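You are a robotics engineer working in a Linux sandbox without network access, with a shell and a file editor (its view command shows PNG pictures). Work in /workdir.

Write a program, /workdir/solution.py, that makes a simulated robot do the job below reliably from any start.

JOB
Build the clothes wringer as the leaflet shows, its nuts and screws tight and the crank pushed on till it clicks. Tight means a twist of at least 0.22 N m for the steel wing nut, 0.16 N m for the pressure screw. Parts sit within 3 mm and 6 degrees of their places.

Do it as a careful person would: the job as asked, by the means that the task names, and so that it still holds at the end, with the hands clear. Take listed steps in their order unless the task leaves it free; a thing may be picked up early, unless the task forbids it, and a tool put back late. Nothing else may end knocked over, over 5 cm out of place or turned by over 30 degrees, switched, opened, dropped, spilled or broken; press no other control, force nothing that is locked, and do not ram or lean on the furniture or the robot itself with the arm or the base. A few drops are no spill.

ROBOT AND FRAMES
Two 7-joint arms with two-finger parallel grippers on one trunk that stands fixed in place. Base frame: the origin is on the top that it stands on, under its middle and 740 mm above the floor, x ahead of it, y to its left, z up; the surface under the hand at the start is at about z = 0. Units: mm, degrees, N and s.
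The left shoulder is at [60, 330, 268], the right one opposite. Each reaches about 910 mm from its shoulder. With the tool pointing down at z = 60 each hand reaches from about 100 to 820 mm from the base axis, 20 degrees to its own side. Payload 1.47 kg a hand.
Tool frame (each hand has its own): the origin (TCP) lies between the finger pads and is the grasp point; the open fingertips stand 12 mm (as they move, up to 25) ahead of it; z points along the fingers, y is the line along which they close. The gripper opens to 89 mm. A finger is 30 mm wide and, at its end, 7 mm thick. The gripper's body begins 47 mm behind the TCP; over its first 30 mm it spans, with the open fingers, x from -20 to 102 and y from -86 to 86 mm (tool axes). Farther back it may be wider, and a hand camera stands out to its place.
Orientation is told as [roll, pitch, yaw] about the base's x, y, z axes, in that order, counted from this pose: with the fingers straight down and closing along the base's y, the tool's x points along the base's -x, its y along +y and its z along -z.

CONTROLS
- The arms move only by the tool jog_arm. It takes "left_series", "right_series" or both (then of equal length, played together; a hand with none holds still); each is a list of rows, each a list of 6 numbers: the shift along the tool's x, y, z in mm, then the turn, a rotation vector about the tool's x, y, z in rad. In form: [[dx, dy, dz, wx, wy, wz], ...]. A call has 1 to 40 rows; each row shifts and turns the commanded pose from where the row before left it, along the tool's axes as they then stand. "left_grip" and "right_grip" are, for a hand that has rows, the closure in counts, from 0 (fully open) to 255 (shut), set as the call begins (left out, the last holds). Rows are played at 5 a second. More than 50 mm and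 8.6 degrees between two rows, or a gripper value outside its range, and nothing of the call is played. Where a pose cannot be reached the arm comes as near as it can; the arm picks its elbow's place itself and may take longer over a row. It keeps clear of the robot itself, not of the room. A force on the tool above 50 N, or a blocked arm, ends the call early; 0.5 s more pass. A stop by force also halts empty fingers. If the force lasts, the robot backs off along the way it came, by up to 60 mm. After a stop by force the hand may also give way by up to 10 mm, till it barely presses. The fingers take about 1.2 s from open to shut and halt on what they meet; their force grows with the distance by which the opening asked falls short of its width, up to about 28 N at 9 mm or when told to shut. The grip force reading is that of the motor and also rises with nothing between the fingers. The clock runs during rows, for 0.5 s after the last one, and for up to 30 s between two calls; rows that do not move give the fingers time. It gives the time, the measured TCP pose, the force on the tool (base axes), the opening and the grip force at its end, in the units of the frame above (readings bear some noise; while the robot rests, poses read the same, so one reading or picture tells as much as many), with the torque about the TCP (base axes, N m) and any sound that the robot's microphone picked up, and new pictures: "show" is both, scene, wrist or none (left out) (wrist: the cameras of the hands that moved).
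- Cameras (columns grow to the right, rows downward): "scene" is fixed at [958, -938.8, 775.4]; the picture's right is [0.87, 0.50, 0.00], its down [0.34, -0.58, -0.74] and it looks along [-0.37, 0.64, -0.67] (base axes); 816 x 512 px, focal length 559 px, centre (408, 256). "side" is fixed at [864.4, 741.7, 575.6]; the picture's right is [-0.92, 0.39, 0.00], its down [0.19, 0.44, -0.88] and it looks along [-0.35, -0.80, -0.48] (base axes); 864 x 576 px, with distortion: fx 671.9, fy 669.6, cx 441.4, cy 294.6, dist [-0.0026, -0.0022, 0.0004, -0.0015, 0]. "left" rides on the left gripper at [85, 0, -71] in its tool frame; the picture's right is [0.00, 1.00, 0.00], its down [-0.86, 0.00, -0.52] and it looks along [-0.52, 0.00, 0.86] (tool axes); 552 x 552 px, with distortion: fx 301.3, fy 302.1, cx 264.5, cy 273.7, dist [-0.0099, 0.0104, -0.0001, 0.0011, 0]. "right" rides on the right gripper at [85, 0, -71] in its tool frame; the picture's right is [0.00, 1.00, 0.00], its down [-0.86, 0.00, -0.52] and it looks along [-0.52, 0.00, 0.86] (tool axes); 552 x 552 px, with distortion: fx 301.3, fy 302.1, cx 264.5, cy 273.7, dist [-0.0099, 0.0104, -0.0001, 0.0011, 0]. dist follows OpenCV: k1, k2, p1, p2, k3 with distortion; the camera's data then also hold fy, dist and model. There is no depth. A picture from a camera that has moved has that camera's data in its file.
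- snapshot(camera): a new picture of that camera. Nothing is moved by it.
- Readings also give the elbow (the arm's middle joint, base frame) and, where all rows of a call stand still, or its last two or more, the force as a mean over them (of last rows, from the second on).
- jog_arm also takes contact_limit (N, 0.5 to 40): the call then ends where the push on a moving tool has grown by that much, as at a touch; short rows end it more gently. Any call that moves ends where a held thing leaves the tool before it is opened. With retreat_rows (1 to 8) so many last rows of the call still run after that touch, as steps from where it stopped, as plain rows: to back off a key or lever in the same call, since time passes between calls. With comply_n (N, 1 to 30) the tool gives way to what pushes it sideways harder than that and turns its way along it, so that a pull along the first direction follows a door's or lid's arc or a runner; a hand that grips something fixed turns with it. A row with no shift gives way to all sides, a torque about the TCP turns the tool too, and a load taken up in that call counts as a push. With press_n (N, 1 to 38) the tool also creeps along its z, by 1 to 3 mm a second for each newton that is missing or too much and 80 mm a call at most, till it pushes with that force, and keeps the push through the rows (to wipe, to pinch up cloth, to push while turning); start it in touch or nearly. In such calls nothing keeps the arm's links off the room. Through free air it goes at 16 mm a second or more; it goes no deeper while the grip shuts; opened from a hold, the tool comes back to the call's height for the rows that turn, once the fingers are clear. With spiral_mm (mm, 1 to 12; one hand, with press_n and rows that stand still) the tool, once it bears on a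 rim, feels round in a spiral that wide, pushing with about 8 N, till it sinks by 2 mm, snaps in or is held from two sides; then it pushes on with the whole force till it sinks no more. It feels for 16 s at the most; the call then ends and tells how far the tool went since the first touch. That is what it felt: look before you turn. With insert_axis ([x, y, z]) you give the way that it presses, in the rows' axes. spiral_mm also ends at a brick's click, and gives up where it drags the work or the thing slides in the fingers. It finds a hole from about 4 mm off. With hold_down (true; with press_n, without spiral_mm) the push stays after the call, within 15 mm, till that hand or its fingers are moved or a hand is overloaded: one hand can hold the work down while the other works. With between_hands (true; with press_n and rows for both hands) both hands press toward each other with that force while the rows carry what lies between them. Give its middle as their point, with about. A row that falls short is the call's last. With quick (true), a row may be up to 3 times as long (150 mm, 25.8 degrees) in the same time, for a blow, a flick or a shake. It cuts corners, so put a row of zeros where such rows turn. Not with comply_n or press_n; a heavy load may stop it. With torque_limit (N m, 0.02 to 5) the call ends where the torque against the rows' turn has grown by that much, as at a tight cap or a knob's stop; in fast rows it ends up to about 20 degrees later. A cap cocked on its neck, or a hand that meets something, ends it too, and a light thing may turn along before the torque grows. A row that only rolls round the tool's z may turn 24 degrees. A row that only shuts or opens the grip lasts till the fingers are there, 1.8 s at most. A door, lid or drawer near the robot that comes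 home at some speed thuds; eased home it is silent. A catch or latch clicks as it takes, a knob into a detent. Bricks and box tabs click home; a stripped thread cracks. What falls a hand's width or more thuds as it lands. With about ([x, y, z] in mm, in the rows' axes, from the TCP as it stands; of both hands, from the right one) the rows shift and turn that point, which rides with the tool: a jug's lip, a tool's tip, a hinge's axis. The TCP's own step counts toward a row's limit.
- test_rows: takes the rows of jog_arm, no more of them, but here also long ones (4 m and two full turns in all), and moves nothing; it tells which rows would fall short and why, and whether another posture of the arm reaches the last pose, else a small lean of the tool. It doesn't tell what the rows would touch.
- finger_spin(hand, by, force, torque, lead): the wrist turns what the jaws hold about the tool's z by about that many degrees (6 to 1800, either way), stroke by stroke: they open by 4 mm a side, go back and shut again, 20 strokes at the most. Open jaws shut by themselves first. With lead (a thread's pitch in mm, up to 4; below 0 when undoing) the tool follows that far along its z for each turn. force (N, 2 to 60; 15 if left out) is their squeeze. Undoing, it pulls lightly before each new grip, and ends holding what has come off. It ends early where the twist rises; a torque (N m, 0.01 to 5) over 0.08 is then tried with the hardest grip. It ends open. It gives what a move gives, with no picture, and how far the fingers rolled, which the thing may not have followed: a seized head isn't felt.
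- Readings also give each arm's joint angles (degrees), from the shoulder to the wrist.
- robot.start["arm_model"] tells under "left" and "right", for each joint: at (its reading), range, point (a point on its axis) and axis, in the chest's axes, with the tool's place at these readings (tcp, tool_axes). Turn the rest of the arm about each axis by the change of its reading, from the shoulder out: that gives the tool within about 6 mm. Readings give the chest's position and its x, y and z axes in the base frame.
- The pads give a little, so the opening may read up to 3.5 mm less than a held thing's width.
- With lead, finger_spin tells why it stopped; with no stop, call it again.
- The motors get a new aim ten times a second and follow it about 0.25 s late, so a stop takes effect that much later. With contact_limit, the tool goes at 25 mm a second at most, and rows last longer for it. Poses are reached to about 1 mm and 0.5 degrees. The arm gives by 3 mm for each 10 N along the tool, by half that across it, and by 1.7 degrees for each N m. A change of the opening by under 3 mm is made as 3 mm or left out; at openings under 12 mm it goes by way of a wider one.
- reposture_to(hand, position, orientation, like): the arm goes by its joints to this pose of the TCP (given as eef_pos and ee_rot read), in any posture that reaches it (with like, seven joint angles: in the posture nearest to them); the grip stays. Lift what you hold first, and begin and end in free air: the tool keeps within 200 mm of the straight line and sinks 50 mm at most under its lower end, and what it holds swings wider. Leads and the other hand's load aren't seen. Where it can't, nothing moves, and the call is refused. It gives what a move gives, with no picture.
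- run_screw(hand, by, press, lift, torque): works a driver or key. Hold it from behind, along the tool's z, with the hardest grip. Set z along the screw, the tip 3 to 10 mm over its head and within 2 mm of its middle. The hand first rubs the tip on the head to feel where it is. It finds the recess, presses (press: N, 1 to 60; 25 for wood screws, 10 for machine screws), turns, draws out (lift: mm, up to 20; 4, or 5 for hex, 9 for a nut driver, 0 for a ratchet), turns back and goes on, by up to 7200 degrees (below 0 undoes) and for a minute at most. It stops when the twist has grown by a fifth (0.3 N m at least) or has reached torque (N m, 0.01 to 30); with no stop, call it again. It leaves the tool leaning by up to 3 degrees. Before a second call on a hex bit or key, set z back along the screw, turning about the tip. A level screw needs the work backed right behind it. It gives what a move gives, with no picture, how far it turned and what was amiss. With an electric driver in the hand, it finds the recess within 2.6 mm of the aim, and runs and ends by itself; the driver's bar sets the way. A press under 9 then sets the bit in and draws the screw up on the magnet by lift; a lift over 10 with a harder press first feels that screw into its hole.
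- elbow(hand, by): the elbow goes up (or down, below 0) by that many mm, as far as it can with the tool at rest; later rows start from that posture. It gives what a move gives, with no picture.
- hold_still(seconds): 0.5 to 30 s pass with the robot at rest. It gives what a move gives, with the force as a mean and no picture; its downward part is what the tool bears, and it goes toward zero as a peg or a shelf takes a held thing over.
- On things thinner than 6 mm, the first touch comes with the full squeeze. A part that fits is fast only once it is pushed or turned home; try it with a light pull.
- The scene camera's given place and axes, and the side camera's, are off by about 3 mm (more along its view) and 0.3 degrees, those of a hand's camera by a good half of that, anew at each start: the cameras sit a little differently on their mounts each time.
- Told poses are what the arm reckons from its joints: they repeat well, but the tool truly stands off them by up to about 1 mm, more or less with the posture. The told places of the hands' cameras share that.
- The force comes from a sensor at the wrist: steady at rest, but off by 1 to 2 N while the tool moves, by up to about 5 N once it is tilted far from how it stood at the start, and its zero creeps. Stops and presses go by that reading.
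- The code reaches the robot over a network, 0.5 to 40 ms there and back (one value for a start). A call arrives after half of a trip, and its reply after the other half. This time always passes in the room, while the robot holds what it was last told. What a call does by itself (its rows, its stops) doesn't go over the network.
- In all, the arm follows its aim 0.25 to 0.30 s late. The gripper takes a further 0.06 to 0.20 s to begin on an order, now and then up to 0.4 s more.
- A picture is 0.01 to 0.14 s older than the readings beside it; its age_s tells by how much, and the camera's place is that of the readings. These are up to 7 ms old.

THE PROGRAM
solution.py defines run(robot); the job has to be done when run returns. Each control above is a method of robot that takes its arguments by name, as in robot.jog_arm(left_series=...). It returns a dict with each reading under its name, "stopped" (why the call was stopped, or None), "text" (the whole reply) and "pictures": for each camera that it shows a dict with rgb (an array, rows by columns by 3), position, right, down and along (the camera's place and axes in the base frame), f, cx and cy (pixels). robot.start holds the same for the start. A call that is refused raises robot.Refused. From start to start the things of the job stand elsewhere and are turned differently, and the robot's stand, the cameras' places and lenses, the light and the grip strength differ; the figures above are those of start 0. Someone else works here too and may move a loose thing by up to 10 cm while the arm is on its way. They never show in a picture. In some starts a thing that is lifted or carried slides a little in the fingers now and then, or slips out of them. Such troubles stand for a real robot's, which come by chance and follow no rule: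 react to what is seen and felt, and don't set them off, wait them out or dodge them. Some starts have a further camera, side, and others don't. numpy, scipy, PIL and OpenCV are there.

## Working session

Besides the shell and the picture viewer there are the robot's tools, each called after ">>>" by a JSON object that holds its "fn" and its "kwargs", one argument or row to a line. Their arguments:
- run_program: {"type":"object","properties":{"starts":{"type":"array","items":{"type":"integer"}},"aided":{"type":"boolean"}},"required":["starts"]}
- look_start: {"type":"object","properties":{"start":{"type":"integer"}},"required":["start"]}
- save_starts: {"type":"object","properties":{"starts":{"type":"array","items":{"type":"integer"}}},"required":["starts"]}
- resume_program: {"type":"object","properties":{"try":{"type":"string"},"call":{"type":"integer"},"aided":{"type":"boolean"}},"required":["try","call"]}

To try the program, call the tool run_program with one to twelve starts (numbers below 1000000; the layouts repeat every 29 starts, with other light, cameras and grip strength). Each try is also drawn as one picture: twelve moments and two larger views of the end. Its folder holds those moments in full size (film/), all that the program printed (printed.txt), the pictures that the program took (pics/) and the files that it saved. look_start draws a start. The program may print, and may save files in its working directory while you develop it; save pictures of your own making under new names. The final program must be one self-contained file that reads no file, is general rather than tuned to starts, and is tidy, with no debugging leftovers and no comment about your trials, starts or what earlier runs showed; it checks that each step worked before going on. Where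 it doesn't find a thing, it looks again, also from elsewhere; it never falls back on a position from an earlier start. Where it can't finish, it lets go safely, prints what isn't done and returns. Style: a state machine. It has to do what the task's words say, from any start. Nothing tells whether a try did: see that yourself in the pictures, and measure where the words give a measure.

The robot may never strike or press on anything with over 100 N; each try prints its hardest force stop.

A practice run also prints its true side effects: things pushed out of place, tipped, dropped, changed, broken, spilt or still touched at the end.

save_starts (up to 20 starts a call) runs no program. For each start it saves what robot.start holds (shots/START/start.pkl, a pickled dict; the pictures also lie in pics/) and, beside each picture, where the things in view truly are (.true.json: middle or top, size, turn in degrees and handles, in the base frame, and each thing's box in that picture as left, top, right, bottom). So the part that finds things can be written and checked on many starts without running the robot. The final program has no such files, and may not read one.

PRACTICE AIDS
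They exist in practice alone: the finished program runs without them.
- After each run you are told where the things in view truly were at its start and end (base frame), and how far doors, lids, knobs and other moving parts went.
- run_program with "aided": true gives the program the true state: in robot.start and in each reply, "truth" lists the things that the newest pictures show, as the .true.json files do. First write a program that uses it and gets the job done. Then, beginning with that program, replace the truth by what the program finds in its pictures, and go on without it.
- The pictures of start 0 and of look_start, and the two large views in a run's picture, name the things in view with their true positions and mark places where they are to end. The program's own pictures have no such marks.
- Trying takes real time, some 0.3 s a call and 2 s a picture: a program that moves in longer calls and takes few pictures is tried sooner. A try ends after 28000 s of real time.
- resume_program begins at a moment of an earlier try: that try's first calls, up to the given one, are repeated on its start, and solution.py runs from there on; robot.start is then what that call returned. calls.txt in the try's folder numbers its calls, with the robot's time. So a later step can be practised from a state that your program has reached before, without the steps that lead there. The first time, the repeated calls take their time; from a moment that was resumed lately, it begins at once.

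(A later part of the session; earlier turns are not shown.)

```bash
cd /workdir/dev; cat p60_plan.py
```

```text
# ---------------------------------------------------------------- how parts are taken and where they go

@dataclass
class Grip:
    """The tool's pose in a part's axes, the part's width there, and how reluctantly the grip is chosen."""
    pose: np.ndarray
    width: float
    cost: float


def grips(closing, width, places, pitches=(0,), rolls=(0,)):
    """Grips closing along the part's x or y, for each (offset, fingertip height, cost), pitch and roll."""
    aside, found = np.cross(Z, closing), []
    for (offset, height, cost), pitch, roll, sign in itertools.product(places, pitches, rolls, SIDES):
        for side, way in itertools.product(SIDES if offset else (1,), SIDES if pitch else (1,)):
            fingers = rot(closing, way * pitch) @ -Z
            axes = np.array([np.cross(sign * closing, fingers), sign * closing, fingers]).T
            tip = aside * side * offset + Z * (height + 15.5 * np.sin(np.radians(pitch)))
            tool = pose(rotation=rot(aside, roll)) @ pose(tip - fingers * fingertip(width), axes)
            found.append(Grip(tool, width, cost + pitch / 12))
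    return found


def crank_grips():
    """The crank is held by its arm, aslant, so that it can be turned from lying to hanging."""
    return [Grip(pose((0, along, 0)) @ grip.pose, grip.width, along / 30)
            for along, pitch in ((32, 30), (34, 38), (36, 45), (38, 52))
            for grip in grips(X, 10, [(0, -7, 0)], (pitch,)) if grip.pose[1, 2] > 0]


@dataclass
class Kind:
    """A sort of thing: how many there are, how it lies and looks, and how it can be held."""
    count: int
    rest: float
    period: float
    usual: float
    doubt: np.ndarray
    grips: list


ROLLER_GRIPS = grips(Y, 40, [(22, -9, 0), (30, -9, 0.5), (0, -9, 0)], (0, 14))
KINDS = {
    'frame': Kind(1, 0, 180, 0.46, spread(12, 5, 0.7, 0.2, 0.2, 1.5), []),
    'beam': Kind(1, 22, 180, 1.0, spread(5, 3, 2, 2, 0.7, 1), grips(Y, 54, [(0, -5, 0), (20, -5, 1)], (0, 10))),
    'board': Kind(2, 20, 180, 0.88, spread(6, 4, 3, 7, 2, 1.5),
                  grips(Y, 45.6, [(0, -4.5, 0), (20, -4.5, 0.5)], rolls=(17, -17))
                  + grips(Y, 44, [(0, -3, 1), (25, -3, 1.5), (45, -3, 2.5)])),
    'bar': Kind(1, 20, 180, 0.77, spread(5, 3, 2, 2, 0.7, 1), grips(Y, 32, [(0, -6, 0), (20, -6, 1)], (0, 10))),
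    'crank roller': Kind(1, 24, 360, 0.63, spread(6, 3, 1.5, 0.01, 0.7, 1), ROLLER_GRIPS),
    'plain roller': Kind(1, 24, 180, 0.78, spread(6, 3, 1.5, 0.01, 0.7, 1), ROLLER_GRIPS),
    'pan': Kind(1, 14, 180, 0.55, spread(6, 3, 1.5, 1, 0.7, 1), grips(Y, 50, [(22, -1, 0), (22, 3, 1)], (0, 10))),
    'crank': Kind(1, 14.7, 360, 0.6, spread(3, 3, 1, 1, 1, 2), crank_grips()),
    'saddle': Kind(2, 18, 180, 0.41, spread(2.5, 2.5, 1, 1.5, 1.5, 5),
                   grips(X, 33, [(15, -8, 0), (0, -8, 0.5)], (0, 12)) + grips(X, 8, [(0, 3, 2)]) + grips(Y, 8, [(0, 3, 2)])),
    'bearing': Kind(2, 14, 180, 0.42, spread(2.5, 2.5, 1, 1.5, 1.5, 5), grips(X, 33, [(15, 1, 0), (0, 1, 1)], (0, 12))),
    'screw': Kind(2, 4, 180, 0.42, spread(3, 3, 1, 1, 1, 6), grips(Y, 7.4, [(0, 36, 0)])),
    'spring': Kind(2, 4, 1, 0.63, spread(2, 2, 1, 1, 1, 0.01),
                   grips(X, 17.5, [(0, 17.5, 0)]) + grips(Y, 17.5, [(0, 17.5, 0)])),
    'nut': Kind(2, 4, 180, 0.43, spread(2, 2, 1, 1, 1, 7), grips(Y, 3.5, [(0, 12.5, 0)])),
}


@dataclass
class Step:
    """A leaflet step for one part.

    goals: the poses, in the frame's axes, at which the hand may leave the part.
    rims: how far out from there, along the way in, the part passes edges on which it can catch.
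    play: by how much it may be off along x and y and still pass them.
    fall: from how high it may be let slide home where the hand can't follow it.
    """
    name: str
    kind: str
    goals: list
    rims: tuple
    play: tuple
    fall: float = 0.0
    twist: float = 0.0
    lasting: bool = True

    @property
    def long(self):
        return np.ptp(SHAPES[self.kind].corners) > 150

    @property
    def aslant(self):
        return self.lasting and self.kind in ('board', 'crank')

    @property
    def axes(self):
        """Turns the part's axes so that z points back along the way in."""
        return pose(rotation=rot(Y, 90 if self.lasting and self.kind == 'crank' else 0))

    def off(self, goal, height, offset=(0, 0, 0)):
        """A goal drawn back along the way in, shifted across it, and swung by so many mm at the posts."""
        return goal @ self.axes @ flat(*offset[:2], height, np.degrees(offset[2] / POST)) @ inverse(self.axes)

    def standoff(self, tool):
        """From where the hand comes to a pose at the frame, and to where it leaves."""
        return tool @ pose((0, 0, -55)) if self.aslant else shifted(tool, Z * 25)


def turned(x, y, z, by):
    return [flat(x, y, z, yaw) for yaw in range(0, 360, by)]


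def tipped_board(side):
    """A board goes onto its pins tipped outward, to make room for the hand beside the rollers."""
    return [pose((0, side * 53.5, 68.2 + 14.5 * np.tan(np.radians(tip))), rot(X, -side * tip)) @ goal
            for tip in (14, 18) for goal in turned(0, 0, 6, 180)]


ENDS = (('right', -1), ('left', 1))
STEPS = [
    Step('drip pan', 'pan', turned(0, 0, 22, 180), (168, 6), (2, 2)),
    *[Step(f'{name} bearing', 'bearing', turned(end * POST, 0, 62, 180), (128, 124.5), (1, 0.8), 80) for name, end in ENDS],
    Step('plain roller', 'plain roller', turned(0, 0, 66.3, 180), (134, 25, 10), (1.5, 1.2)),
    Step('crank roller', 'crank roller', turned(0, 0, 106.3, 360), (87, 80, 74), (1.5, 0.8)),
    *[Step(f'{name} saddle', 'saddle', turned(end * POST, 0, 132.5, 180), (61.5, 57.5), (1, 0.6), 25) for name, end in ENDS],
    *[Step(f'{name} spring', 'spring', turned(end * POST, 0, 132.8, 30), (47,), (3, 3), 36) for name, end in ENDS],
    Step('pressure bar', 'bar', turned(0, 0, 162.3, 180), (23.7,), (1.2, 0.6)),
    Step('top beam', 'beam', turned(0, 0, 188, 180), (28,), (0.7, 0.7)),
    *[Step(f'{name} wing nut', 'nut', turned(end * POST, -end * 20, 196, 30), (12,), (1, 1), twist=0.22) for name, end in ENDS],
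    *[Step(f'{name} pressure screw', 'screw', turned(end * 58, 0, 171.5, 30), (24.5,), (1, 1), twist=0.16) for name, end in ENDS],
    *[Step(f'{name} feed board', 'board', tipped_board(side), (7,), (1, 1)) for name, side in (('near', 1), ('far', -1))],
    Step('crank', 'crank', [pose((171, 0, 106.3), rot(X, swing - 90)) for swing in (0, 8, 16, 24, 32)], (10.6,), (0.8, 0.8)),
]


@dataclass(eq=False)
class Thing:
    """Something that has been seen. Once it is built in, `seat` is its pose in the frame's axes."""
    kind: str
    pose: np.ndarray
    seat: np.ndarray = None

    @property
    def shape(self):
        return SHAPES[self.kind]


@dataclass
class Plan:
    """Which arm takes a part by which grip, opened how wide, to which goal, and how far above it lets go."""
    arm: object
    grip: Grip
    opening: float
    goal: np.ndarray
    release: float


def clearance(shape, where, others):
    """The least gap between a shape and the others, negative where they overlap; at most 8 mm."""
    least = 8.0
    for other, there in others:
        for a, b, into in ((shape, other, inverse(there) @ where), (other, shape, inverse(where) @ there)):
            points = apply(into, a.skin)
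            points = points[np.all((points > b.low - least) & (points < b.high + least), 1)]
            if len(points):
                least = min(least, float(b.depth(points).min()))
    return least


class Bench:
    """What is known of the table: the frame, the parts and the room around them."""

    def __init__(self, frame):
        self.frame, self.things, self.trays = frame, [], {}

    def set_frame(self, frame):
        self.frame = frame
        for thing in self.things:
            if thing.seat is not None:
                thing.pose = frame @ thing.seat

    def loose(self, kind=None):
        return [thing for thing in self.things if thing.seat is None and kind in (None, thing.kind)]

    def missing(self):
        kinds = [thing.kind for thing in self.things] + ['frame']
        return [kind for kind, sort in KINDS.items() if kinds.count(kind) < sort.count]

    def built(self, but=None):
        return [(thing.shape, thing.pose) for thing in self.things if thing.seat is not None and thing is not but]

    def wringer(self, but=None):
        return [(FRAME, self.frame)] + self.built(but)

    def solids(self, but=None):
        return [(FRAME, self.frame)] + [(thing.shape, thing.pose) for thing in self.things if thing is not but]

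    def add_tray(self, view, side, centre):
        """Fits a tray to the blue in a picture: a large one on either side, the small one ahead."""
        axis, shape = np.arange(-230.0, 231), LARGE_TRAY if side else SMALL_TRAY
        ground = np.dstack([*np.meshgrid(centre[0] + axis, centre[1] + axis), np.full((461, 461), 14.0)])
        blue, brush = (sample(view.paint('blue'), view.project(ground)) > 0.5).astype(np.uint8), np.ones((3, 3))
        blue = cv2.morphologyEx(cv2.morphologyEx(blue, cv2.MORPH_CLOSE, brush), cv2.MORPH_OPEN, brush)
        for outline in cv2.findContours(blue, cv2.RETR_EXTERNAL, cv2.CHAIN_APPROX_SIMPLE)[0]:
            middle, size, yaw = cv2.minAreaRect(outline)
            if np.allclose(sorted(size), sorted(2 * shape.high[:2]), atol=20):
                self.trays[side] = flat(*(np.add(centre, middle) - 230), 0, wrap(yaw, 90) + 180 * (side < 0))

    def leaflet(self, points):
        """The height of the room that is left to the leaflet on its stand, beside and behind the frame."""
        foot = min(self.frame[0, 3] - 110, 340)
        beside = (points[:, 1] > self.frame[1, 3] - 30) & (points[:, 0] > 90)
        return np.where(beside, np.clip((foot - points[:, 0]) * 1.8, 0, 275), 0)

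    def ceiling(self, points):
        """The height above which points can be moved about freely."""
        x, y, _ = np.abs(apply(inverse(self.frame), points)).T
        peak = max(where[2, 3] + shape.high[2] for shape, where in self.wringer()) + 20
        top = np.where((x < 160) & (y < 55), peak, np.where((x < 250) & (y < 100), 135, 75))
        return np.maximum(top, self.leaflet(points + (-20, 20, 0)) + 15)

    def room_for(self, tool, opening, but, margin):
        """Whether the hand at this pose keeps clear of the table, the room and all parts but one."""
        hand = hand_shape(int(round(opening)))
        skin = apply(tool, hand.skin)
        if np.any(skin[:, 2] < self.leaflet(skin) + 1.5) or skin[:, 1].max() > self.frame[1, 3] + 620:
            return False
        trays = [(LARGE_TRAY if side else SMALL_TRAY, where) for side, where in self.trays.items()]
        return clearance(hand, tool, self.solids(but) + trays) > margin

    def sightings(self, view, kinds, centre, half_span):
        """The likeliest poses of some kinds of thing in a picture, each with its likeness as a share of the usual."""
        found = []
        for kind in kinds:
            sort, shape = KINDS[kind], SHAPES[kind]
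            for score, guess in sweep(view, shape, pose((0, 0, sort.rest)), centre, half_span, sort.period, 6):
                if score > 0.1:
                    where, likely = track(view, shape, guess, sort.doubt, self.wringer())
                    found.append((likely / sort.usual, Thing(kind, where)))
        return found

    def review(self, view):
        """Forgets the loose parts that a picture no longer shows where they were."""
        for thing in self.loose():
            others, sort = self.solids(thing), KINDS[thing.kind]
            if np.mean(view.shows(apply(thing.pose, thing.shape.corners))) > 0.9:
                if track(view, thing.shape, thing.pose, sort.doubt, others)[1] < 0.5 * sort.usual:
                    self.things.remove(thing)

    def take_in(self, sightings, least):
        """Adds the best sightings, the plainest kinds first, that are still missing and overlap nothing known."""
        for likely, thing in sorted(sightings, key=lambda item: (list(KINDS).index(item[1].kind), -item[0])):
            if thing.kind in self.missing() and likely > least and not self.occupied(thing):
                self.things.append(thing)

    def occupied(self, thing):
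        def within(a, here, b, there):
            points = apply(inverse(there) @ here, a.skin)
            inside = np.all((points[:, :2] > b.low[:2]) & (points[:, :2] < b.high[:2]), 1)
            return np.mean(inside & (b.depth(points) < 5))
        return any(max(within(thing.shape, thing.pose, *other), within(*other, thing.shape, thing.pose)) > 0.15
                   for other in self.solids(thing))


def strain(arm, tool):
    """How awkward a pose is for an arm: far out, across the table, or with the wrist near its stop."""
    wound = arm.chain.wound_yaw(tool) - arm.chain.bearing(tool)
    across = max(0.0, -np.sign(arm.chain.shoulder[1]) * tool[1, 3])
    return (max(0.0, arm.chain.stretch(tool) - 0.8) * 12) ** 2 + across / 200 + (abs(wound - 180) / 160) ** 4


def parting_opening(grip):
    return max(grip.width + 6, 13.0)


def pick_opening(bench, arm, thing, grip):
    """The widest useful opening with which the hand gets at a part by this grip, or None."""
    tool = thing.pose @ grip.pose
    way = [tool] + [shifted(tool @ pose((0, 0, -30)), Z * lift) for lift in (0, 40, 80)]
    if tool[2, 2] > -0.55 or any(arm.chain.solve(at) is None for at in (way[0], way[-1])):
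        return None
    for spare in (14, 10, 6):
        opening = float(np.clip(grip.width + spare, 13, 88))
        if all(bench.room_for(at, opening, thing, 1.2) for at in way):
            return opening
    return None


def release_height(bench, arm, thing, grip, goal, step):
    """The least height above a goal at which the hand can let go of the part, or None."""
    def tool(height):
        return bench.frame @ step.off(goal, height) @ grip.pose

    def free(at):
        return bench.room_for(at, parting_opening(grip), thing, 1.2)

    outside = step.standoff(tool(step.rims[0] + 4))
    if outside[2, 2] > -0.55 or any(arm.chain.solve(at) is None for at in (outside, tool(0))):
        return None
    if step.twist and not 235 < arm.chain.wound_yaw(outside) - arm.chain.bearing(outside) < 305:
        return None
    for lift in np.arange(0, step.fall + 1, 1.0 if step.fall < 40 else 3.0):
        if free(tool(lift)):
            higher = [tool(height) for height in np.arange(step.rims[0] + 4, lift, -15)]
            return float(lift) if all(map(free, higher + [outside, shifted(outside, Z * 40)])) else None
    return None


def make_plan(bench, arms, things, step):
    """The easiest way to take one of the parts straight to its place: the part and the plan, or None."""
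    options = [(grip.cost + strain(arm, thing.pose @ grip.pose) + strain(arm, bench.frame @ goal @ grip.pose)
                + tilt_of(inverse(step.goals[0]) @ goal) / 6, thing, arm, grip, goal)
               for thing in things for arm in arms for grip in KINDS[thing.kind].grips for goal in step.goals]
    best, lowest, openings = None, np.inf, {}
    for cost, thing, arm, grip, goal in sorted(options, key=lambda option: option[0]):
        if cost >= lowest:
            break
        key = thing, arm, id(grip)
        if key not in openings:
            openings[key] = pick_opening(bench, arm, thing, grip)
        release = openings[key] and release_height(bench, arm, thing, grip, goal, step)
        if release is not None:
            cost += release / 25 + (grip.width + 14 - openings[key]) / 6
            if cost < lowest:
                best, lowest = (thing, Plan(arm, grip, openings[key], goal, release)), cost
    return best


def resting_places(bench, kind):
    """Where a part can be laid down to be taken anew: a board on a tray's ribs, the others on the table."""
    if kind == 'board':
        places = [tray @ flat(0, 100, 20, 0) for side, tray in bench.trays.items() if side]
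    else:
        x, y, _ = bench.frame[:3, 3]
        long = np.ptp(SHAPES[kind].corners) > 150
        places = [flat(x - 165, y - (210 if long else 110), -SHAPES[kind].low[2], yaw) for yaw in ((90,) if long else (0, 90))]
    return [place @ flat(0, 0, 0, yaw) for place in places for yaw in (0, 180)]


def make_detour(bench, arms, things, step):
    """A step that lays one of the parts down where it can be taken to its place, with the part and the plan."""
    for thing in things:
        now, places = thing.pose, []
        for thing.pose in resting_places(bench, thing.kind):
            if clearance(thing.shape, thing.pose, bench.solids(thing)) > 4 and make_plan(bench, arms, [thing], step):
                places.append(inverse(bench.frame) @ thing.pose)
        thing.pose = now
        detour = Step(step.name, step.kind, places, (2,), (5, 5), lasting=False)
        found = places and make_plan(bench, arms, [thing], detour)
        if found:
            return detour, *found
    return None


class Hunt:
    """Narrows down where an opening lies from the places at which a part has caught on its rim."""

    def __init__(self, step):
        self.play, self.ends = np.array(step.play), SIDES if step.long else (0,)
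        self.guesses = np.random.default_rng(0).normal(size=(900, 3)) * (1.2, 1.0, 0.8 * step.long)
        self.weights = np.ones(len(self.guesses))

    def passes(self, offsets, end):
        x, y, swing = np.moveaxis(self.guesses[:, None] - offsets, -1, 0)
        return 1 / (1 + ((x / self.play[0]) ** 2 + ((y + end * swing) / self.play[1]) ** 2) ** 3)

    def caught(self, offset, lever):
        """Takes in a touch at this offset, felt `lever` mm along the part from its middle."""
        for end in self.ends:
            passing = self.passes(offset[None], end)[:, 0]
            self.weights *= 0.3 + passing if end * lever < -70 else 1.05 - passing

    def best(self):
        tries = self.guesses[:300]
        return tries[np.argmax(self.weights @ np.prod([self.passes(tries, end) for end in self.ends], 0))]
```

```bash
cd /workdir/dev; cat p70_job.py
```

```text
# ---------------------------------------------------------------- the job

class Job:
    """The state machine. Each state is a method that returns the next state."""

    def __init__(self, robot):
        self.robot, readings = robot, dict(robot.start)
        self.left, self.right = self.arms = [Arm(robot, side, readings) for side in ('left', 'right')]
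        self.bench, self.todo = None, list(STEPS)
        self.step = self.thing = self.plan = self.way_out = self.last_seen = None
        self.setbacks = self.searches = 0

    @property
    def arm(self):
        return self.plan.arm

    def run(self):
        state = self.wake
        while state:
            try:
                state = state()
            except (Setback, self.robot.Refused) as trouble:
                print(f'{self.todo[0].name}: {trouble}')
                self.setbacks += 1
                state = self.recover if self.setbacks < 5 else None

    # ---- getting about

    def home(self, arm):
        return upright((330, 280, 400), 180) if arm is self.left else upright((400, -600, 380), 150)

    def go(self, arm, goal, opening=None):
        """Takes a hand to a pose, with the other arm out of its way."""
        other = self.right if arm is self.left else self.left
        if gap(other.pose, self.home(other))[0] > 20:
            other.travel(self.home(other), self.bench.ceiling)
        arm.travel(goal, self.bench.ceiling, opening)

    def look_at(self, spot, distance, choice=0):
        """A picture of a spot from above, by the handiest arm; other choices look from other sides."""
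        options = []
        for arm, yaw in itertools.product(self.arms, range(0, 360, 90)):
            tool = upright((0, 0, 0), yaw, 14)
            tool = shifted(tool, spot - apply(tool @ CAMERA, (0, -0.15 * distance, distance)))
            skin = apply(tool, hand_shape(89).skin)
            tool = shifted(tool, Z * max(0.0, np.max(self.bench.ceiling(skin) - skin[:, 2])))
            if arm.chain.solve(tool) is not None:
                options.append((strain(arm, tool) + gap(arm.pose, tool)[0] / 600, arm, tool))
        if not options:
            raise Setback('no hand can look there')
        _, arm, tool = sorted(options, key=lambda option: option[0])[choice % len(options)]
        self.go(arm, tool, 89)
        return arm.look()

    # ---- looking round

    def wake(self):
        for arm in (self.right, self.left):
            arm.move(shifted(arm.aim, Z * (390 - arm.aim[2, 3])), pace=45)
        self.left.unwind(self.home(self.left))
        self.right.unwind(upright((480, -150, 350), 180, 6))
        return self.find_frame

    def find_frame(self):
        view, sort = self.right.look(), KINDS['frame']
        guesses = sweep(view, FRAME, np.eye(4), (470, view.pose[1, 3]), 230, sort.period, 4)
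        where, likely = max((track(view, FRAME, guess, sort.doubt) for _, guess in guesses), key=lambda found: found[1])
        self.bench = Bench(where if where[1, 0] > 0 else where @ flat(0, 0, 0, 180))
        return self.survey

    def tray_spot(self, side):
        return self.bench.frame[:3, 3] + ((60, side * 330, 0) if side else (165, 0, 0))

    def survey(self):
        x, y, _ = self.bench.frame[:3, 3]
        sightings = []
        for arm, side, trays in ((self.left, 1, (1,)), (self.right, -1, (0, -1))):
            views = []
            for yaw in (180 + side * 90, 180, 180 - side * 150):
                self.go(arm, upright((x, y + side * 85, 295), yaw, 10))
                views.append(arm.look())
            arm.mount, frame = calibrate(views, self.bench.frame)
            self.bench.set_frame(frame)
            for tray in trays:
                spot = self.tray_spot(tray)
                self.go(arm, upright(spot + (-15, 0, 260 if tray else 240), 180, 14))
                view = arm.look()
                self.bench.add_tray(view, tray, spot[:2])
                sightings += self.bench.sightings(view, self.bench.missing(), spot[:2], 220)
        self.bench.take_in(sightings, 0.6)
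        return self.choose

    def search(self):
        """Looks for a part where it was seen last, then over the trays and the frame, each time from another side."""
        spots = [self.tray_spot(side) for side in (0, -1, 1)] + [self.bench.frame[:3, 3] - (110, 0, 0)]
        if self.last_seen is not None:
            spots.insert(0, self.last_seen * (1, 1, 0))
        turn, index = divmod(self.searches, len(spots))
        if turn == 2:
            raise Setback(f'no {self.step.kind} is to be found')
        self.searches += 1
        view = self.look_at(spots[index], 330 if self.step.long else 260, turn)
        self.bench.review(view)
        self.bench.take_in(self.bench.sightings(view, self.bench.missing(), spots[index][:2], 190), 0.65)
        return self.choose

    # ---- taking a part

    def choose(self):
        if not self.todo:
            return self.finish
        self.step = self.todo[0]
        loose = self.bench.loose(self.step.kind)
        found = make_plan(self.bench, self.arms, loose, self.step)
        if found:
            self.thing, self.plan = found
            return self.approach
        found = make_detour(self.bench, self.arms, loose, self.step)
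        if found:
            self.step, self.thing, self.plan = found
            return self.approach
        return self.search

    def forget(self):
        self.bench.things.remove(self.thing)
        self.last_seen, self.searches, self.thing = self.thing.pose[:3, 3], 0, None

    def approach(self):
        """Comes down to the part in two stages and measures it at each."""
        arm, thing, plan, sort = self.arm, self.thing, self.plan, KINDS[self.thing.kind]
        self.go(arm, shifted(thing.pose @ plan.grip.pose @ pose((0, 0, -30)), Z * 70), plan.opening)
        others, far = self.bench.solids(thing), arm.look()
        guess = thing.pose
        thing.pose, likely = track(far, thing.shape, guess, sort.doubt, others)
        if likely < 0.55 * sort.usual:
            self.forget()
            return self.search
        if not self.bench.room_for(thing.pose @ plan.grip.pose, plan.opening, thing, 0.2):
            raise Setback('there is no room for the fingers')
        self.way_out = arm.aim
        arm.move(thing.pose @ plan.grip.pose @ pose((0, 0, -28)), rest=1)
        near = arm.look()
        thing.pose = refine([far, near], thing.shape, thing.pose, guess, sort.doubt, others)
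        if (likeness(near, thing.shape, thing.pose, others) or likely) < 0.45 * sort.usual:
            self.forget()
            return self.search
        return self.take

    def take(self):
        arm, thing, grip = self.arm, self.thing, self.plan.grip
        tool = thing.pose @ grip.pose
        near = tool @ pose((0, 0, -20))
        if arm.play(arm.way_to(near, 5) + arm.way_to(tool, 3.5, start=near), contact_limit=5):
            raise Setback('the fingers met something beside the part')
        miss = (inverse(arm.pose) @ tool)[:3, 3] * (1, 0, 1)
        arm.grip(0)
        if not -4 < arm.opening - grip.width < 2:
            raise Setback(f'the fingers shut to {arm.opening:.1f} mm')
        arm.load = (thing.shape, pose(miss) @ inverse(grip.pose))
        arm.move(shifted(arm.aim, Z * 32), pace=8)
        self.way_out = None
        return self.carry

    # ---- putting it in

    def aim_for(self, height, offset=(0, 0, 0)):
        return self.bench.frame @ self.step.off(self.plan.goal, height, offset) @ inverse(self.arm.load[1])

    def standing(self):
        """The held part's height on its way in, and its offset from that way."""
        axes = self.step.axes
        where = inverse(self.bench.frame @ self.plan.goal @ axes) @ self.arm.pose @ self.arm.load[1] @ axes
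        return where[2, 3], np.r_[where[:2, 3], np.radians(yaw_of(where)) * POST]

    def compare(self):
        """Measures the held part and the frame in one picture."""
        arm, bench, (shape, held) = self.arm, self.bench, self.arm.load
        view, others = arm.look(), bench.wringer()
        into = np.kron(np.eye(2), self.plan.grip.pose[:3, :3] ** 2)
        usual, slid = (track(view, shape, view.tool @ held, np.sqrt(into @ doubt ** 2), others)
                       for doubt in (spread(0.7, 0.4, 0.7, 0.3, 0.6, 0.2), spread(5, 0.5, 4, 1.5, 5, 0.3)))
        where, likely = slid if slid[1] > usual[1] + 0.08 else usual
        arm.load = (shape, inverse(view.tool) @ where)
        others = [(shape, where)] + bench.built()
        if likeness(view, FRAME, bench.frame, others) is not None:
            bench.set_frame(refine([view], FRAME, bench.frame, bench.frame, spread(1, 1, 0.4, 0.1, 0.1, 0.2), others))

    def carry(self):
        arm, step = self.arm, self.step
        outside = step.standoff(self.aim_for(step.rims[0] + 4))
        if step.long and step.lasting and not step.aslant:
            self.go(arm, shifted(outside, X * 65 + Z * max(0.0, 285 - outside[2, 3])))
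            self.compare()
            self.go(arm, self.aim_for(step.rims[0] + 6))
        else:
            self.go(arm, outside)
            self.compare()
            self.way_out = outside
            arm.move(self.aim_for(step.rims[0] + 5), pace=12, rest=1)
        self.way_out = outside
        self.compare()
        return self.insert

    def descent(self, height, floor):
        """Heights down to the floor, close together where the part passes a rim."""
        while height > floor:
            slow = any(-3.5 < height - rim < 5 for rim in (*self.step.rims, 0))
            height = max(floor, height - (1.0 if slow else 4.0))
            yield height

    def insert(self):
        """Lowers the part along its way in; where it catches on a rim, tries beside that place."""
        arm, step, release = self.arm, self.step, self.plan.release
        hunt, offset, height = Hunt(step), np.zeros(3), step.rims[0] + 3
        floor = step.rims[0] - 6 if step.twist else release or (0 if step.aslant else -4)
        arm.move(self.aim_for(height), pace=4, rest=3)
        free, axes = arm.wrench, (self.bench.frame @ self.plan.goal @ step.axes)[:3, :3]
        for _ in range(25):
            lag = np.clip(self.standing()[1] - offset, -1, 1) * (1, 1, step.long)
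            stopped = arm.play([self.aim_for(h, offset - lag) for h in self.descent(height, floor)], contact_limit=3)
            height, place = self.standing()
            force, torque = (arm.wrench - free).reshape(2, 3) @ axes
            print('    down', 'stop' if stopped else 'free', round(height, 1), place, force, torque)
            if stopped and 'as much as was asked' not in stopped:
                raise Setback(stopped)
            if step.twist and (not stopped or force[2] > 0.7):
                return self.fasten
            if not stopped or height < release + 2.5:
                return self.let_go
            if force[2] > 0.7:
                hunt.caught(place, -1000 * torque[1] / force[2] - arm.load[1][:3, 0] @ arm.load[1][:3, 3])
                offset, height = hunt.best(), height + 2.5
                arm.play([self.aim_for(height, place), self.aim_for(height, offset)], rest=2)
        raise Setback('the part does not go in')

    def fasten(self):
        return self.let_go

    def let_go(self):
        arm, thing = self.arm, self.thing
        thing.pose = arm.pose @ arm.load[1]
        arm.grip(parting_opening(self.plan.grip))
        arm.load = None
        away = self.step.standoff(arm.aim)
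        arm.move(away if self.step.aslant else shifted(away, Z * 20), pace=10, rest=1)
        self.way_out = None
        if not self.step.lasting:
            thing.pose = self.bench.frame @ self.plan.goal
            return self.choose
        return self.press_crank if thing.kind == 'crank' else self.check

    def press_crank(self):
        return self.check

    def check(self):
        bench, thing, goal = self.bench, self.thing, self.plan.goal
        if thing.kind == 'board':
            goal = flat(0, np.sign(goal[1, 3]) * 53.5, 74, 0)
        if self.step.twist or thing.kind == 'crank':
            goal = inverse(bench.frame) @ thing.pose
        view = self.arm.look()
        doubt = spread(1.5, 1.5, 3, 0.01 if 'roller' in thing.kind else 2, 2, 0.01 if thing.kind == 'spring' else 1)
        where, likely = track(view, thing.shape, bench.frame @ goal, doubt, bench.wringer())
        thing.seat = goal
        bench.set_frame(bench.frame)
        self.todo.pop(0)
        self.setbacks, self.searches, self.last_seen = 0, 0, None
        return self.choose

    # ---- trouble, and the end

    def recover(self):
        arm = self.arm
        holding = arm.load and arm.opening > self.plan.grip.width - 4
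        if not holding:
            arm.load = None
            arm.grip(self.plan.opening)
        if self.way_out is not None:
            arm.move(self.way_out, pace=10)
            self.way_out = None
        if holding:
            return self.carry
        if self.thing:
            self.forget()
        return self.search

    def finish(self):
        return None


def run(robot):
    Job(robot).run()
```

```bash
cd /workdir/dev; cat build.py tail.py; cat x1.py; cat fake.py; cat t6.py lib.py show.py
```

```text
import sys,glob,argparse
a=argparse.ArgumentParser(); a.add_argument('--resume'); a.add_argument('--stop'); a.add_argument('--first'); a.add_argument('--extra'); a.add_argument('--skip',type=int,default=0); a.add_argument('--final',action='store_true'); a=a.parse_args()
src='\n\n'.join(open(f).read().strip('\n')+'\n' for f in sorted(glob.glob('/workdir/dev/p[0-9][0-9]_*.py')))
if not a.final:
    res=None
    if a.resume: r,c=a.resume.split(':'); res=f'/workdir/runs/{r}/s{int(c):04d}.pkl'; open(res)
    src+=f"\nRESUME={res!r}; STOP={tuple(a.stop.split(':')) if a.stop else None!r}; FIRST={a.first!r}; SKIP={a.skip}\n"
    src+="STATES='wake find_frame survey choose search approach take carry insert fasten tighten let_go press_crank check recover finish give_up inspect put_down'.split()\n"
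    if a.extra: src+='\n'+open('/workdir/dev/'+a.extra).read()
    src+=open('/workdir/dev/tail.py').read()
compile(src,'solution.py','exec'); open('/workdir/solution.py','w').write(src); print(len(src.split('\n')),'lines')


# ======== dev hooks
import pickle, os, glob, time, traceback
np.set_printoptions(precision=2, suppress=True, linewidth=170)
DEV = dict(calls=0, shots=[], n=0, last=None)
class _Robot:
    def __init__(s, r): s._r = r; s.start = r.start; s.Refused = r.Refused
    def __getattr__(s, k):
        f = getattr(s._r, k)
        def g(**a):
            DEV['calls'] += 1
            rep = f(**a)
            if k != 'snapshot':
                extra = [l for l in rep['text'].split('\n') if not l.startswith(('t:', 'left_', 'right_', 'chest', 'left joints', 'right joints')) and l.strip()]
                if extra or rep['stopped']: print('   #%d' % DEV['calls'], k, (rep['stopped'] or '').replace("the force on the tool changed by as much as was asked; the commanded pose now lies on the row's line, as far along as the tool got", 'CONTACT'), [e[:200] for e in extra if rep['stopped'] is None or rep['stopped'] not in e])
                DEV['t'] = rep['t']; DEV['rep'] = rep
                if rep['t'] > globals().get('T_MAX', 1e9): raise SystemError('dev time cap')
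            if rep.get('truth'): DEV['truth'] = rep['truth']; DEV['truth_no'] = DEV['calls']
            return rep
        return g
_look = Arm.look
def _lk(s):
    pic = s.robot.snapshot(camera=s.side)['pictures'][s.side]
    v = View(pic, s.opening, s.mount); v.no = DEV['calls']; v.side = s.side
    pickle.dump(dict(pic=pic, opening=s.opening, mount=s.mount, side=s.side, state=DEV.get('state'), truth=DEV.get('truth') if DEV.get('truth_no') == v.no else None), open('v%04d.pkl' % v.no, 'wb'))
    return v
Arm.look = _lk
def _name(shape): return next((k for k, v in SHAPES.items() if v is shape), '?')
_refine = refine
def refine(views, shape, where, prior, doubt, others=(), **k):
    out = _refine(views, shape, where, prior, doubt, others, **k)
    if not DEV.get('quiet'):
        v = views[-1]
        DEV.setdefault('fits', []).append(dict(no=v.no, kind=_name(shape), where=out, prior=prior, doubt=doubt, others=[(_name(a), b) for a, b in others], state=DEV.get('state')))
        print('    fit v%d %s d' % (v.no, _name(shape)), untwist(inverse(prior) @ out) * [1, 1, 1, 57.3, 57.3, 57.3], 'like %.2f' % (likeness(v, shape, out, others) or -1))
    return out
def _quiet(f):
    def g(*a, **k):
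        q = DEV.get('quiet'); DEV['quiet'] = True
        try: return f(*a, **k)
        finally: DEV['quiet'] = q
    return g
Bench.sightings = _quiet(Bench.sightings); Bench.review = _quiet(Bench.review)
_travel = Arm.travel
def _tr(s, goal, *a, **k):
    _travel(s, goal, *a, **k); DEV.setdefault('lag', []).append((DEV['calls'], s.side, untwist(inverse(goal) @ s.pose) * [1, 1, 1, 57.3, 57.3, 57.3], bool(s.load)))
Arm.travel = _tr
_NM = {'drip pan': 'pan', 'brass bearing': 'bearing', 'saddle block': 'saddle', 'coil spring': 'spring', 'pressure bar': 'bar', 'top beam': 'beam', 'steel wing nut': 'nut', 'pressure screw': 'screw', 'feed board': 'board', 'wringer frame': 'frame'}
def _truth(job):
    if DEV.get('truth') and job.thing:
        c = [t for t in DEV['truth'] if _NM.get(t['name'], t['name']) == job.thing.kind]
        if c:
            t = min(c, key=lambda t: np.linalg.norm(np.array(t['centre']) - job.thing.pose[:3, 3]))
            f = [t for t in DEV['truth'] if t['name'] == 'wringer frame']
            print('    TRUTH', job.thing.kind, 'in frame', apply(inverse(job.bench.frame), t['centre']).round(1), 'yaw', t.get('yaw'), 'tilt', t.get('tilt'), 'minus mine', (t['centre'] - job.thing.pose[:3, 3]).round(1), 'frame err', f and (f[0]['centre'] - job.bench.frame[:3, 3])[:2].round(1), round(yaw_of(job.bench.frame), 1))
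def _dump(job):
    def enc(v):
        if isinstance(v, Plan): return ('plan', v.arm.side, {k: x for k, x in vars(v).items() if k != 'arm'})
        return v
    d = dict(job={k: enc(v) for k, v in vars(job).items() if k not in ('robot', 'arms', 'left', 'right', 'todo')}, todo=[s.name for s in job.todo],
             arms={a.side: dict(aim=a.aim, mount=a.mount, load=a.load and (_name(a.load[0]), a.load[1]), told_opening=a.told_opening) for a in job.arms},
             readings={k: v for k, v in job.left.readings.items() if k not in ('pictures', 'truth')}, calls=DEV['calls'])
    return d
class _U(pickle.Unpickler):
    def find_class(s, m, n): return globals()[n] if n in ('Bench', 'Thing', 'Grip', 'Plan', 'Step') else super().find_class(m, n)
def _plain(o):
    if type(o).__name__ in ('Bench', 'Thing', 'Grip', 'Step'):
        if id(o) not in _plain.m: _plain.m[id(o)] = {'__cls': type(o).__name__}; _plain.m[id(o)].update({k: _plain(v) for k, v in vars(o).items()})
        return _plain.m[id(o)]
    if isinstance(o, dict): return {k: _plain(v) for k, v in o.items()}
    if isinstance(o, (list, tuple)): return type(o)(_plain(v) for v in o)
    return o
def _unplain(o):
    if isinstance(o, dict) and '__cls' in o:
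        if id(o) not in _unplain.m:
            x = object.__new__(globals()[o['__cls']]); _unplain.m[id(o)] = x
            vars(x).update({k: _unplain(v) for k, v in o.items() if k != '__cls'})
        return _unplain.m[id(o)]
    if isinstance(o, dict): return {k: _unplain(v) for k, v in o.items()}
    if isinstance(o, (list, tuple)): return type(o)(_unplain(v) for v in o)
    return o
def _wrap(name):
    f = getattr(Job, name)
    def g(s):
        DEV['state'] = (name, s.todo[0].name if s.todo else None)
        _plain.m = {}
        pickle.dump(dict(_plain(_dump(s)), state=name), open('s%04d.pkl' % DEV['calls'], 'wb'))
        pickle.dump(DEV.get('fits', []), open('fits.pkl', 'wb'))
        print('[%d t=%.0f r=%.0f] %s: %s' % (DEV['calls'], DEV.get('t', 0), time.time() - DEV['t0'], name, DEV['state'][1]),
              (s.plan.arm.side, s.plan.grip.pose[:3, 3], round(s.plan.grip.cost, 1), s.plan.opening, s.plan.release, s.step.lasting, round(tilt_of(s.plan.goal))) if name == 'approach' else (s.arm.opening, s.arm.wrench) if name == 'carry' else '')
        if STOP and (name, DEV['state'][1]) == STOP: return None
        out = f(s)
        if name in ('check', 'approach'): _truth(s)
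        return out
    g.__name__ = name
    setattr(Job, name, g)
for _n in STATES: _wrap(_n) if hasattr(Job, _n) else None
def run(robot):
    import contextlib
    with open('log.txt', 'w', buffering=1) as log, contextlib.redirect_stdout(log): _run(robot)
    print(open('log.txt').read().strip().split('\n')[-1])
def _run(robot):
    DEV['t0'] = time.time()
    r = _Robot(robot); first = None
    if RESUME:
        _unplain.m = {}; raw = pickle.load(open(RESUME, 'rb')); d = _unplain(raw)
        r.start = {**d['readings'], **robot.start}; DEV['calls'] = d['calls']
    job = Job(r)
    if RESUME:
        for k, v in d['job'].items():
            if isinstance(v, tuple) and v and isinstance(v[0], str) and v[0] == 'plan':
                v = Plan(arm=getattr(job, v[1]), **v[2])
            setattr(job, k, v)
        job.todo = [s for s in STEPS if s.name in d['todo']]
        if job.step and job.step.lasting: job.step = job.todo[0]
        for a in job.arms:
            vars(a).update(d['arms'][a.side]); a.load = a.load and (SHAPES[a.load[0]], a.load[1])
        Job.wake = lambda s: getattr(s, FIRST or d['state'])
    try:
        if 'EXTRA' in globals(): EXTRA(job)
        job.run()
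    except Exception:
        traceback.print_exc(file=__import__('sys').stdout)
    pickle.dump(DEV.get('fits', []), open('fits.pkl', 'wb'))
    pickle.dump(DEV.get('lag', []), open('lag.pkl', 'wb'))
    print('END', DEV.get('state'), 'calls', DEV['calls'], 't', DEV.get('t'), 'real', round(time.time() - DEV['t0']))
import os
START = int(os.getcwd().split('start')[-1].split('_')[0]) if 'start' in os.getcwd() else 0
SUB = {0: 'pan bearing roller saddle spring bar beam', 1: 'pan bearing roller saddle spring bar beam', 7: 'bearing roller saddle spring bar beam',
       5: 'bearing roller crank', 6: 'bearing roller crank', 10: 'beam nut', 14: 'beam nut', 15: 'beam screw', 8: 'beam screw', 16: 'beam nut', 22: 'board', 23: 'board'}
T_MAX = 520
def EXTRA(job):
    job.todo = [s for s in STEPS if s.kind.split()[-1] in SUB.get(START, SUB[0]).split()]
    if START in (5, 6):
        job.todo[-1].goals = [pose((171, 0, 106.3))]
        KINDS['crank'].grips = [Grip(pose((0, 38, 0)) @ g.pose, g.width, 0) for g in grips(X, 10, [(0, -7, 0)], (0, 10, 20))]
_choose = Job.choose
def _ch(s):
    if START in (22, 23) and not s.bench.built():
        s.bench.things += [Thing(t.kind, s.bench.frame @ t.goals[0], t.goals[0]) for t in STEPS if t.kind in ('crank roller', 'bar', 'beam')]
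    out = _choose(s)
    if s.todo and s.todo[0].kind == 'crank' and out == s.search:
        b = s.bench; th = b.loose('crank')[0]
        for g in KINDS['crank'].grips:
            tl = th.pose @ g.pose; h = hand_shape(16); print([round(clearance(h, tl @ pose((0, 0, -k)), [(SMALL_TRAY, b.trays[0])]), 1) for k in (0, 30)], s.right.chain.solve(tl), th.pose[:3, 2:].T)
            print(g.pose[:3, 3], pick_opening(b, s.right, th, g), [(t.kind, round(clearance(h, tl, [(t.shape, t.pose)]), 1)) for t in b.things if clearance(h, tl, [(t.shape, t.pose)]) < 2], [release_height(b, s.right, th, g, goal, s.step) for goal in s.step.goals])
        return None
    return out
Job.choose = _ch
def _st(s, tag):
    a = s.arm; w = inverse(s.bench.frame) @ a.pose
    print('    ', tag, 't %.0f' % DEV['t'], 'tcp', w[:3, 3], 'yaw %.1f' % a.chain.wound_yaw(a.pose), 'w %.1f' % a.opening, a.wrench - s.free0, a.readings.get('sound', ''))
def _turn(s, deg, pace=22.0):
    a = s.arm; n = max(1, int(np.ceil(abs(deg) / pace)))
    return [a.aim @ pose(rotation=rot(Z, deg * (i + 1) / n)) for i in range(n)]
def _fasten(s):
    a = s.arm; s.free0 = np.zeros(6); _st(s, 'touch')
    a.play([shifted(a.aim, Z * 3)], rest=3); s.free0 = a.wrench; _st(s, 'lifted')
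    if START in (16, 8):
        a.play([shifted(a.aim, X * 2.0)], rest=1)
        a.line(shifted(a.aim, -Z * 8), pace=1, contact_limit=3); _st(s, 'off by 2')
        a.play([], rest=3, press_n=6, spiral_mm=3); _st(s, 'spiral')
    else:
        a.play([], rest=5, press_n=5); _st(s, 'pressed')
    if START == 14:
        for i in range(3):
            a.call('finger_spin', hand=a.side, by=720, force=20, torque=0.3, lead=1.5); a.aim = a.pose; _st(s, 'spin'); a.look(); _truth(s)
        return s.let_go
    for k in range(34):
        y0 = a.chain.wound_yaw(a.pose); tight = False
        if k < 1:
            for i in range(4): a.play(_turn(s, 45, 12), press_n=5); _st(s, 'q%d' % i)
        else:
            st = a.play(_turn(s, 180), press_n=4, torque_limit=0.08); _st(s, 'stroke %d' % k)
            while st and y0 - a.chain.wound_yaw(a.pose) < 176:
                a.play(_turn(s, 4), rest=2); _st(s, 'fine')
                tq = abs((a.wrench - s.free0)[5])
                if tq > (1.0 if START == 10 else 0.34): tight = True; break
                if tq < 0.03: st = a.play(_turn(s, max(1, 180 - (y0 - a.chain.wound_yaw(a.pose))), 10), press_n=4, torque_limit=0.08); _st(s, 'more')
        if tight: break
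        if k < 3:
            keep = a.aim; a.play([shifted(keep, Z * 2)], rest=3); _st(s, 'pull'); a.play([keep], rest=1)
        if k in (1, 5): a.look(); _truth(s)
        a.play([a.aim] + _turn(s, -180), 46)
        a.grip(0)
        if k < 4: _st(s, 'regrip')
    return s.let_go
Job.fasten = _fasten
def _press(s):
    b = s.bench; s.thing.seat = inverse(b.frame) @ s.thing.pose
    s.arm.look()
    def pusher(arm, end, x):
        r = rot(Y, end * 20) @ rot(Z, 0 if end < 0 else 180) @ DOWN
        corner = r @ np.array([-15.5, 0, fingertip(0)])
        return b.frame @ pose(np.array([x, 0, 106.3]) - corner, r)
    back, push = pusher(s.right, -1, -137), pusher(s.left, 1, s.thing.seat[0, 3] + 6.3)
    ax = b.frame[:3, 0]
    print('   ik', s.right.chain.solve(back), s.left.chain.solve(push), b.room_for(shifted(back, -ax * 3), 0, None, 0), b.room_for(shifted(push, ax * 3), 0, None, 0))
    s.go(s.right, shifted(back, -ax * 15), 0)
    s.left.travel(shifted(push, ax * 15), b.ceiling, 0)
    v = s.left.look(); print('   crank', (inverse(b.frame) @ track(v, s.thing.shape, s.thing.pose, spread(4, 1, 1, 8, 2, 2), b.wringer(s.thing))[0]).round(2))
    for a in s.arms: a.play([], rest=3)
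    f0 = [a.wrench for a in s.arms]
    def st(tag): print('    ', tag, [(round((inverse(b.frame) @ a.pose)[0, 3], 1), ((a.wrench - f)[:3] @ b.frame[:3, :3]).round(1)) for a, f in zip(s.arms, f0)])
    st('free'); print('   nominal', (inverse(b.frame) @ push)[0, 3], (inverse(b.frame) @ back)[0, 3])
    s.right.line(shifted(s.right.aim, ax * 25), pace=1.5, contact_limit=3); st('backed')
    s.left.line(shifted(s.left.aim, -ax * 30), pace=1.5, contact_limit=3); st('met')
    for i in range(22):
        fl, fr = [abs((a.wrench - f)[:3] @ ax) for a, f in zip(s.arms, f0)]
        if fl > 42: break
        if fl - fr > 2: s.right.play([shifted(s.right.aim, ax * min(2, (fl - fr) * 0.2))])
        s.left.play([shifted(s.left.aim, -ax * 1.5)], rest=2); st('push')
    for i in range(2):
        s.left.move(shifted(s.left.aim, ax * (4 + 12 * i)), pace=3); s.right.move(shifted(s.right.aim, -ax * (4 + 8 * i)), pace=3)
    v = s.left.look(); print('   crank', (inverse(b.frame) @ track(v, s.thing.shape, shifted(s.thing.pose, -ax * 6), spread(4, 1, 1, 8, 2, 2), b.wringer(s.thing))[0]).round(2))
    s.right.travel(s.home(s.right), b.ceiling); s.left.travel(s.home(s.left), b.ceiling)
    return None
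Job.press_crank = _press
"""kinematic dry run with saved pictures only for exceptions in the code"""
import sys,os,pickle,numpy as np
s=int(sys.argv[1]); os.makedirs(f'/tmp/fake_start{s}',exist_ok=True); os.chdir(f'/tmp/fake_start{s}')
G={'__name__':'sol'}; exec(compile(open('/workdir/solution.py').read(),'solution.py','exec'),G); globals().update({k:v for k,v in G.items() if not k.startswith('__')})
d=pickle.load(open(f'/workdir/shots/{s}/start.pkl','rb'))
class R:
    class Refused(Exception): pass
    start=d
    def __init__(s): s.r={k:v for k,v in d.items() if k!='pictures'}; s.p={h:Arm(None,h,d).pose for h in('left','right')}; s.r['t']=0
    def out(s):
        for h,p in s.p.items(): s.r[h+'_eef_pos']=p[:3,3]; s.r[h+'_ee_rot']=Rotation.from_matrix(p[:3,:3]@DOWN).as_euler('xyz',degrees=True)
        return dict(s.r,stopped=None,text='')
    def jog_arm(s,**k):
        for h in s.p:
            for r in k.get(h+'_series',[]):
                a=np.degrees(np.linalg.norm(r[3:])); assert np.linalg.norm(r[:3])<=50 and (a<=8.6 or a<=24 and np.linalg.norm(r[:5])<1e-4),r
                s.p[h]=s.p[h]@twist(np.array(r)); s.r['t']+=.2
            if h+'_grip' in k:
                w=np.interp(-k[h+'_grip'],[-255,-245,-230,-210,-180,-150,-120,-90,-60,-30,0],(0,3.2,7.6,16,26,36.8,46.8,58,68,78.8,88.8))
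                s.r[h+'_grip_width']=w or (JOB[0].plan.grip.width if G['DEV']['state'][0]!='press_crank' else 0)
        s.r['t']+=.5; return s.out()
    def finger_spin(s,**k): return s.out()
    def reposture_to(s,hand,position,orientation,like): s.p[hand]=pose(position,Rotation.from_euler('xyz',orientation,degrees=True).as_matrix()@DOWN); return s.out()
    def snapshot(s,camera):
        c=s.p[camera]@CAMERA; return dict(pictures={camera:dict(d['pictures'][camera],position=c[:3,3],right=c[:3,0],down=c[:3,1],along=c[:3,2])})
JOB=[]
def ff(self):
    JOB.append(self); S=pickle.load(open(f'/workdir/runs/009_start{s}/shots.pkl','rb')); t=[t for t in S[0]['truth0'] if t['name']=='wringer frame'][0]
    F=flat(*t['centre'][:2],0,t['yaw']%180); b=self.bench=Bench(F); sg=[]
    for i,c in ((2,(520,F[1,3]+330)),(3,(520,F[1,3]-330)),(4,(630,F[1,3]))):
        v=View(S[i]['pic'],88,np.eye(4)); b.add_tray(v,{2:1,3:-1,4:0}[i],c); sg+=b.sightings(v,b.missing(),c,200)
    b.take_in(sg,.6); G['track']=lambda v,sh,g,*a:(g,1.); G['refine']=lambda v,sh,w,*a:w; G['likeness']=lambda *a:1.
    return self.choose
G['Job'].find_frame=ff
G['run'](R())
from t1 import *
import sys
for s in map(int,sys.argv[1].split(',')):
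    S=pickle.load(open(f'../runs/009_start{s}/shots.pkl','rb')); tr=truth(S); F=[T for k,T,_ in tr if k=='frame'][0]
    if F[1,0]<0: F=F@flat(0,0,0,180)
    vs=[mk(x) for x in S]; b=Bench(F); t0=time.time(); sg=[]
    for i,c in ((2,(520,F[1,3]+330)),(3,(520,F[1,3]-330)),(4,(630,F[1,3]))):
        b.add_tray(vs[i],{2:1,3:-1,4:0}[i],c); sg+=b.sightings(vs[i],list(KINDS)[1:],c,200)
    b.take_in(sg,.55); sc={id(t):q for q,t in sg}
    err=lambda t: min([np.linalg.norm((T-t.pose)[:2,3]) for k,T,_ in tr if k==t.kind and k not in('nut','screw')],default=0)
    print(s,round(time.time()-t0),'s',b.missing(),[(t.kind,round(sc[id(t)],2),round(err(t))) for t in b.things if sc[id(t)]<.8 or err(t)>5],len(b.trays))
    d=pickle.load(open(f'../shots/{s}/start.pkl','rb')); arms=[Arm(None,h,d) for h in ('left','right')]
    if len(sys.argv)>2:
      for st in STEPS:
        t0=time.time()
        if st.aslant: pickle.dump(([(t.kind,t.pose,t.seat) for t in b.things],b.trays,F),open(f'/tmp/bench{s}_{st.name.split()[0]}.pkl','wb'))
        p=make_plan(b,arms,b.loose(st.kind),st)
        if not p: print(' ',st.name,'NONE',round(time.time()-t0,1)); th=(b.loose(st.kind)or[Thing(st.kind,F)])[0]; p=Plan(arms[0],KINDS[st.kind].grips[0],0,st.goals[0],0)
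        else:
            th,p=p
            if sys.argv[2]=='p' or st.kind=='crank' or p.grip.cost>.6: print(' ',st.name,p.arm.side,p.grip.pose[:3,3],round(p.grip.cost,1),'open',p.opening,'yaw',round(p.arm.chain.wound_yaw(th.pose@p.grip.pose)),round(p.arm.chain.wound_yaw(F@p.goal@p.grip.pose)),'lean',round(180-tilt_of(p.goal@p.grip.pose)),'rel',p.release,round(time.time()-t0,1))
        th.seat=p.goal; b.set_frame(F)
import glob,pickle,time,os
for _f in sorted(glob.glob('/workdir/dev/p[0-9][0-9]_*.py')): exec(compile(open(_f).read(),_f,'exec'))
from tools import montage
def mk(shot,mount=np.eye(4)): return View(shot['pic'],shot['read'][shot['cam']+'_grip_width'],mount)
def draw(v,items,scale=2,margin=None,others=()):
    im=cv2.resize(v.rgb.clip(0,255).astype(np.uint8),None,fx=scale,fy=scale,interpolation=cv2.INTER_CUBIC); al=[]
    for k,(sh,T) in enumerate(items):
        P,_=v.edges(sh,T,others); uv=v.project(apply(T,P)); al.append(uv)
        for u in uv: cv2.circle(im,tuple(((u+.5)*scale*8-4).round().astype(int)),8,[(255,0,255),(0,255,255),(255,255,0)][k%3],-1,cv2.LINE_AA,3)
    al=np.vstack(al) if al else []
    if len(al) and margin is not None:
        a=np.maximum((al.min(0)-margin)*scale,0).astype(int); b=((al.max(0)+margin)*scale).astype(int); im=im[a[1]:b[1],a[0]:b[0]]
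    return im
np.set_printoptions(precision=2,suppress=True,linewidth=160)
def view(run,no):
    d=pickle.load(open(f'/workdir/runs/{run}/v{no:04d}.pkl','rb')); return View(d['pic'],d['opening'],d['mount'])
def fits(run): return pickle.load(open(f'/workdir/runs/{run}/fits.pkl','rb'))
def shown(run,no,scale=2,margin=None,plain=False):
    v=view(run,no); im=cv2.resize(v.rgb.clip(0,255).astype(np.uint8),None,fx=scale,fy=scale,interpolation=cv2.INTER_CUBIC); al=[]
    for k,f in enumerate([f for f in fits(run) if f['no']==no and f['kind'] in SHAPES]):
        P,_=v.edges(SHAPES[f['kind']],f['where'],[(SHAPES[a],b) for a,b in f['others'] if a in SHAPES]); uv=v.project(apply(f['where'],P))
        if f['kind']!='frame' or not al: al.append(uv)
        if not plain:
          for u in uv: cv2.circle(im,tuple(((u+.5)*scale*8-4).round().astype(int)),8,[(255,0,255),(0,255,255),(255,255,0)][k%3],-1,cv2.LINE_AA,3)
    al=np.vstack(al) if al else []
    if len(al) and margin is not None:
        a=np.maximum((al.min(0)-margin)*scale,0).astype(int); b=((al.max(0)+margin)*scale).astype(int); im=im[a[1]:b[1],a[0]:b[0]]
    cv2.putText(im,f'{run[4:]} {no}',(3,14),0,.5,(255,255,0),1)
    return im
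from lib import *
import argparse
a=argparse.ArgumentParser(); a.add_argument('items',nargs='+'); a.add_argument('-s',type=float,default=1); a.add_argument('-m',type=float); a.add_argument('-c',type=int,default=3); a.add_argument('-p',action='store_true'); a=a.parse_args()
ims=[]
for it in a.items:
    r,ns=it.split(':')
    for n in ns.split(','): ims.append(shown(r,int(n),a.s,a.m,a.p))
montage(ims,a.c,'/workdir/pics/m.png')
```

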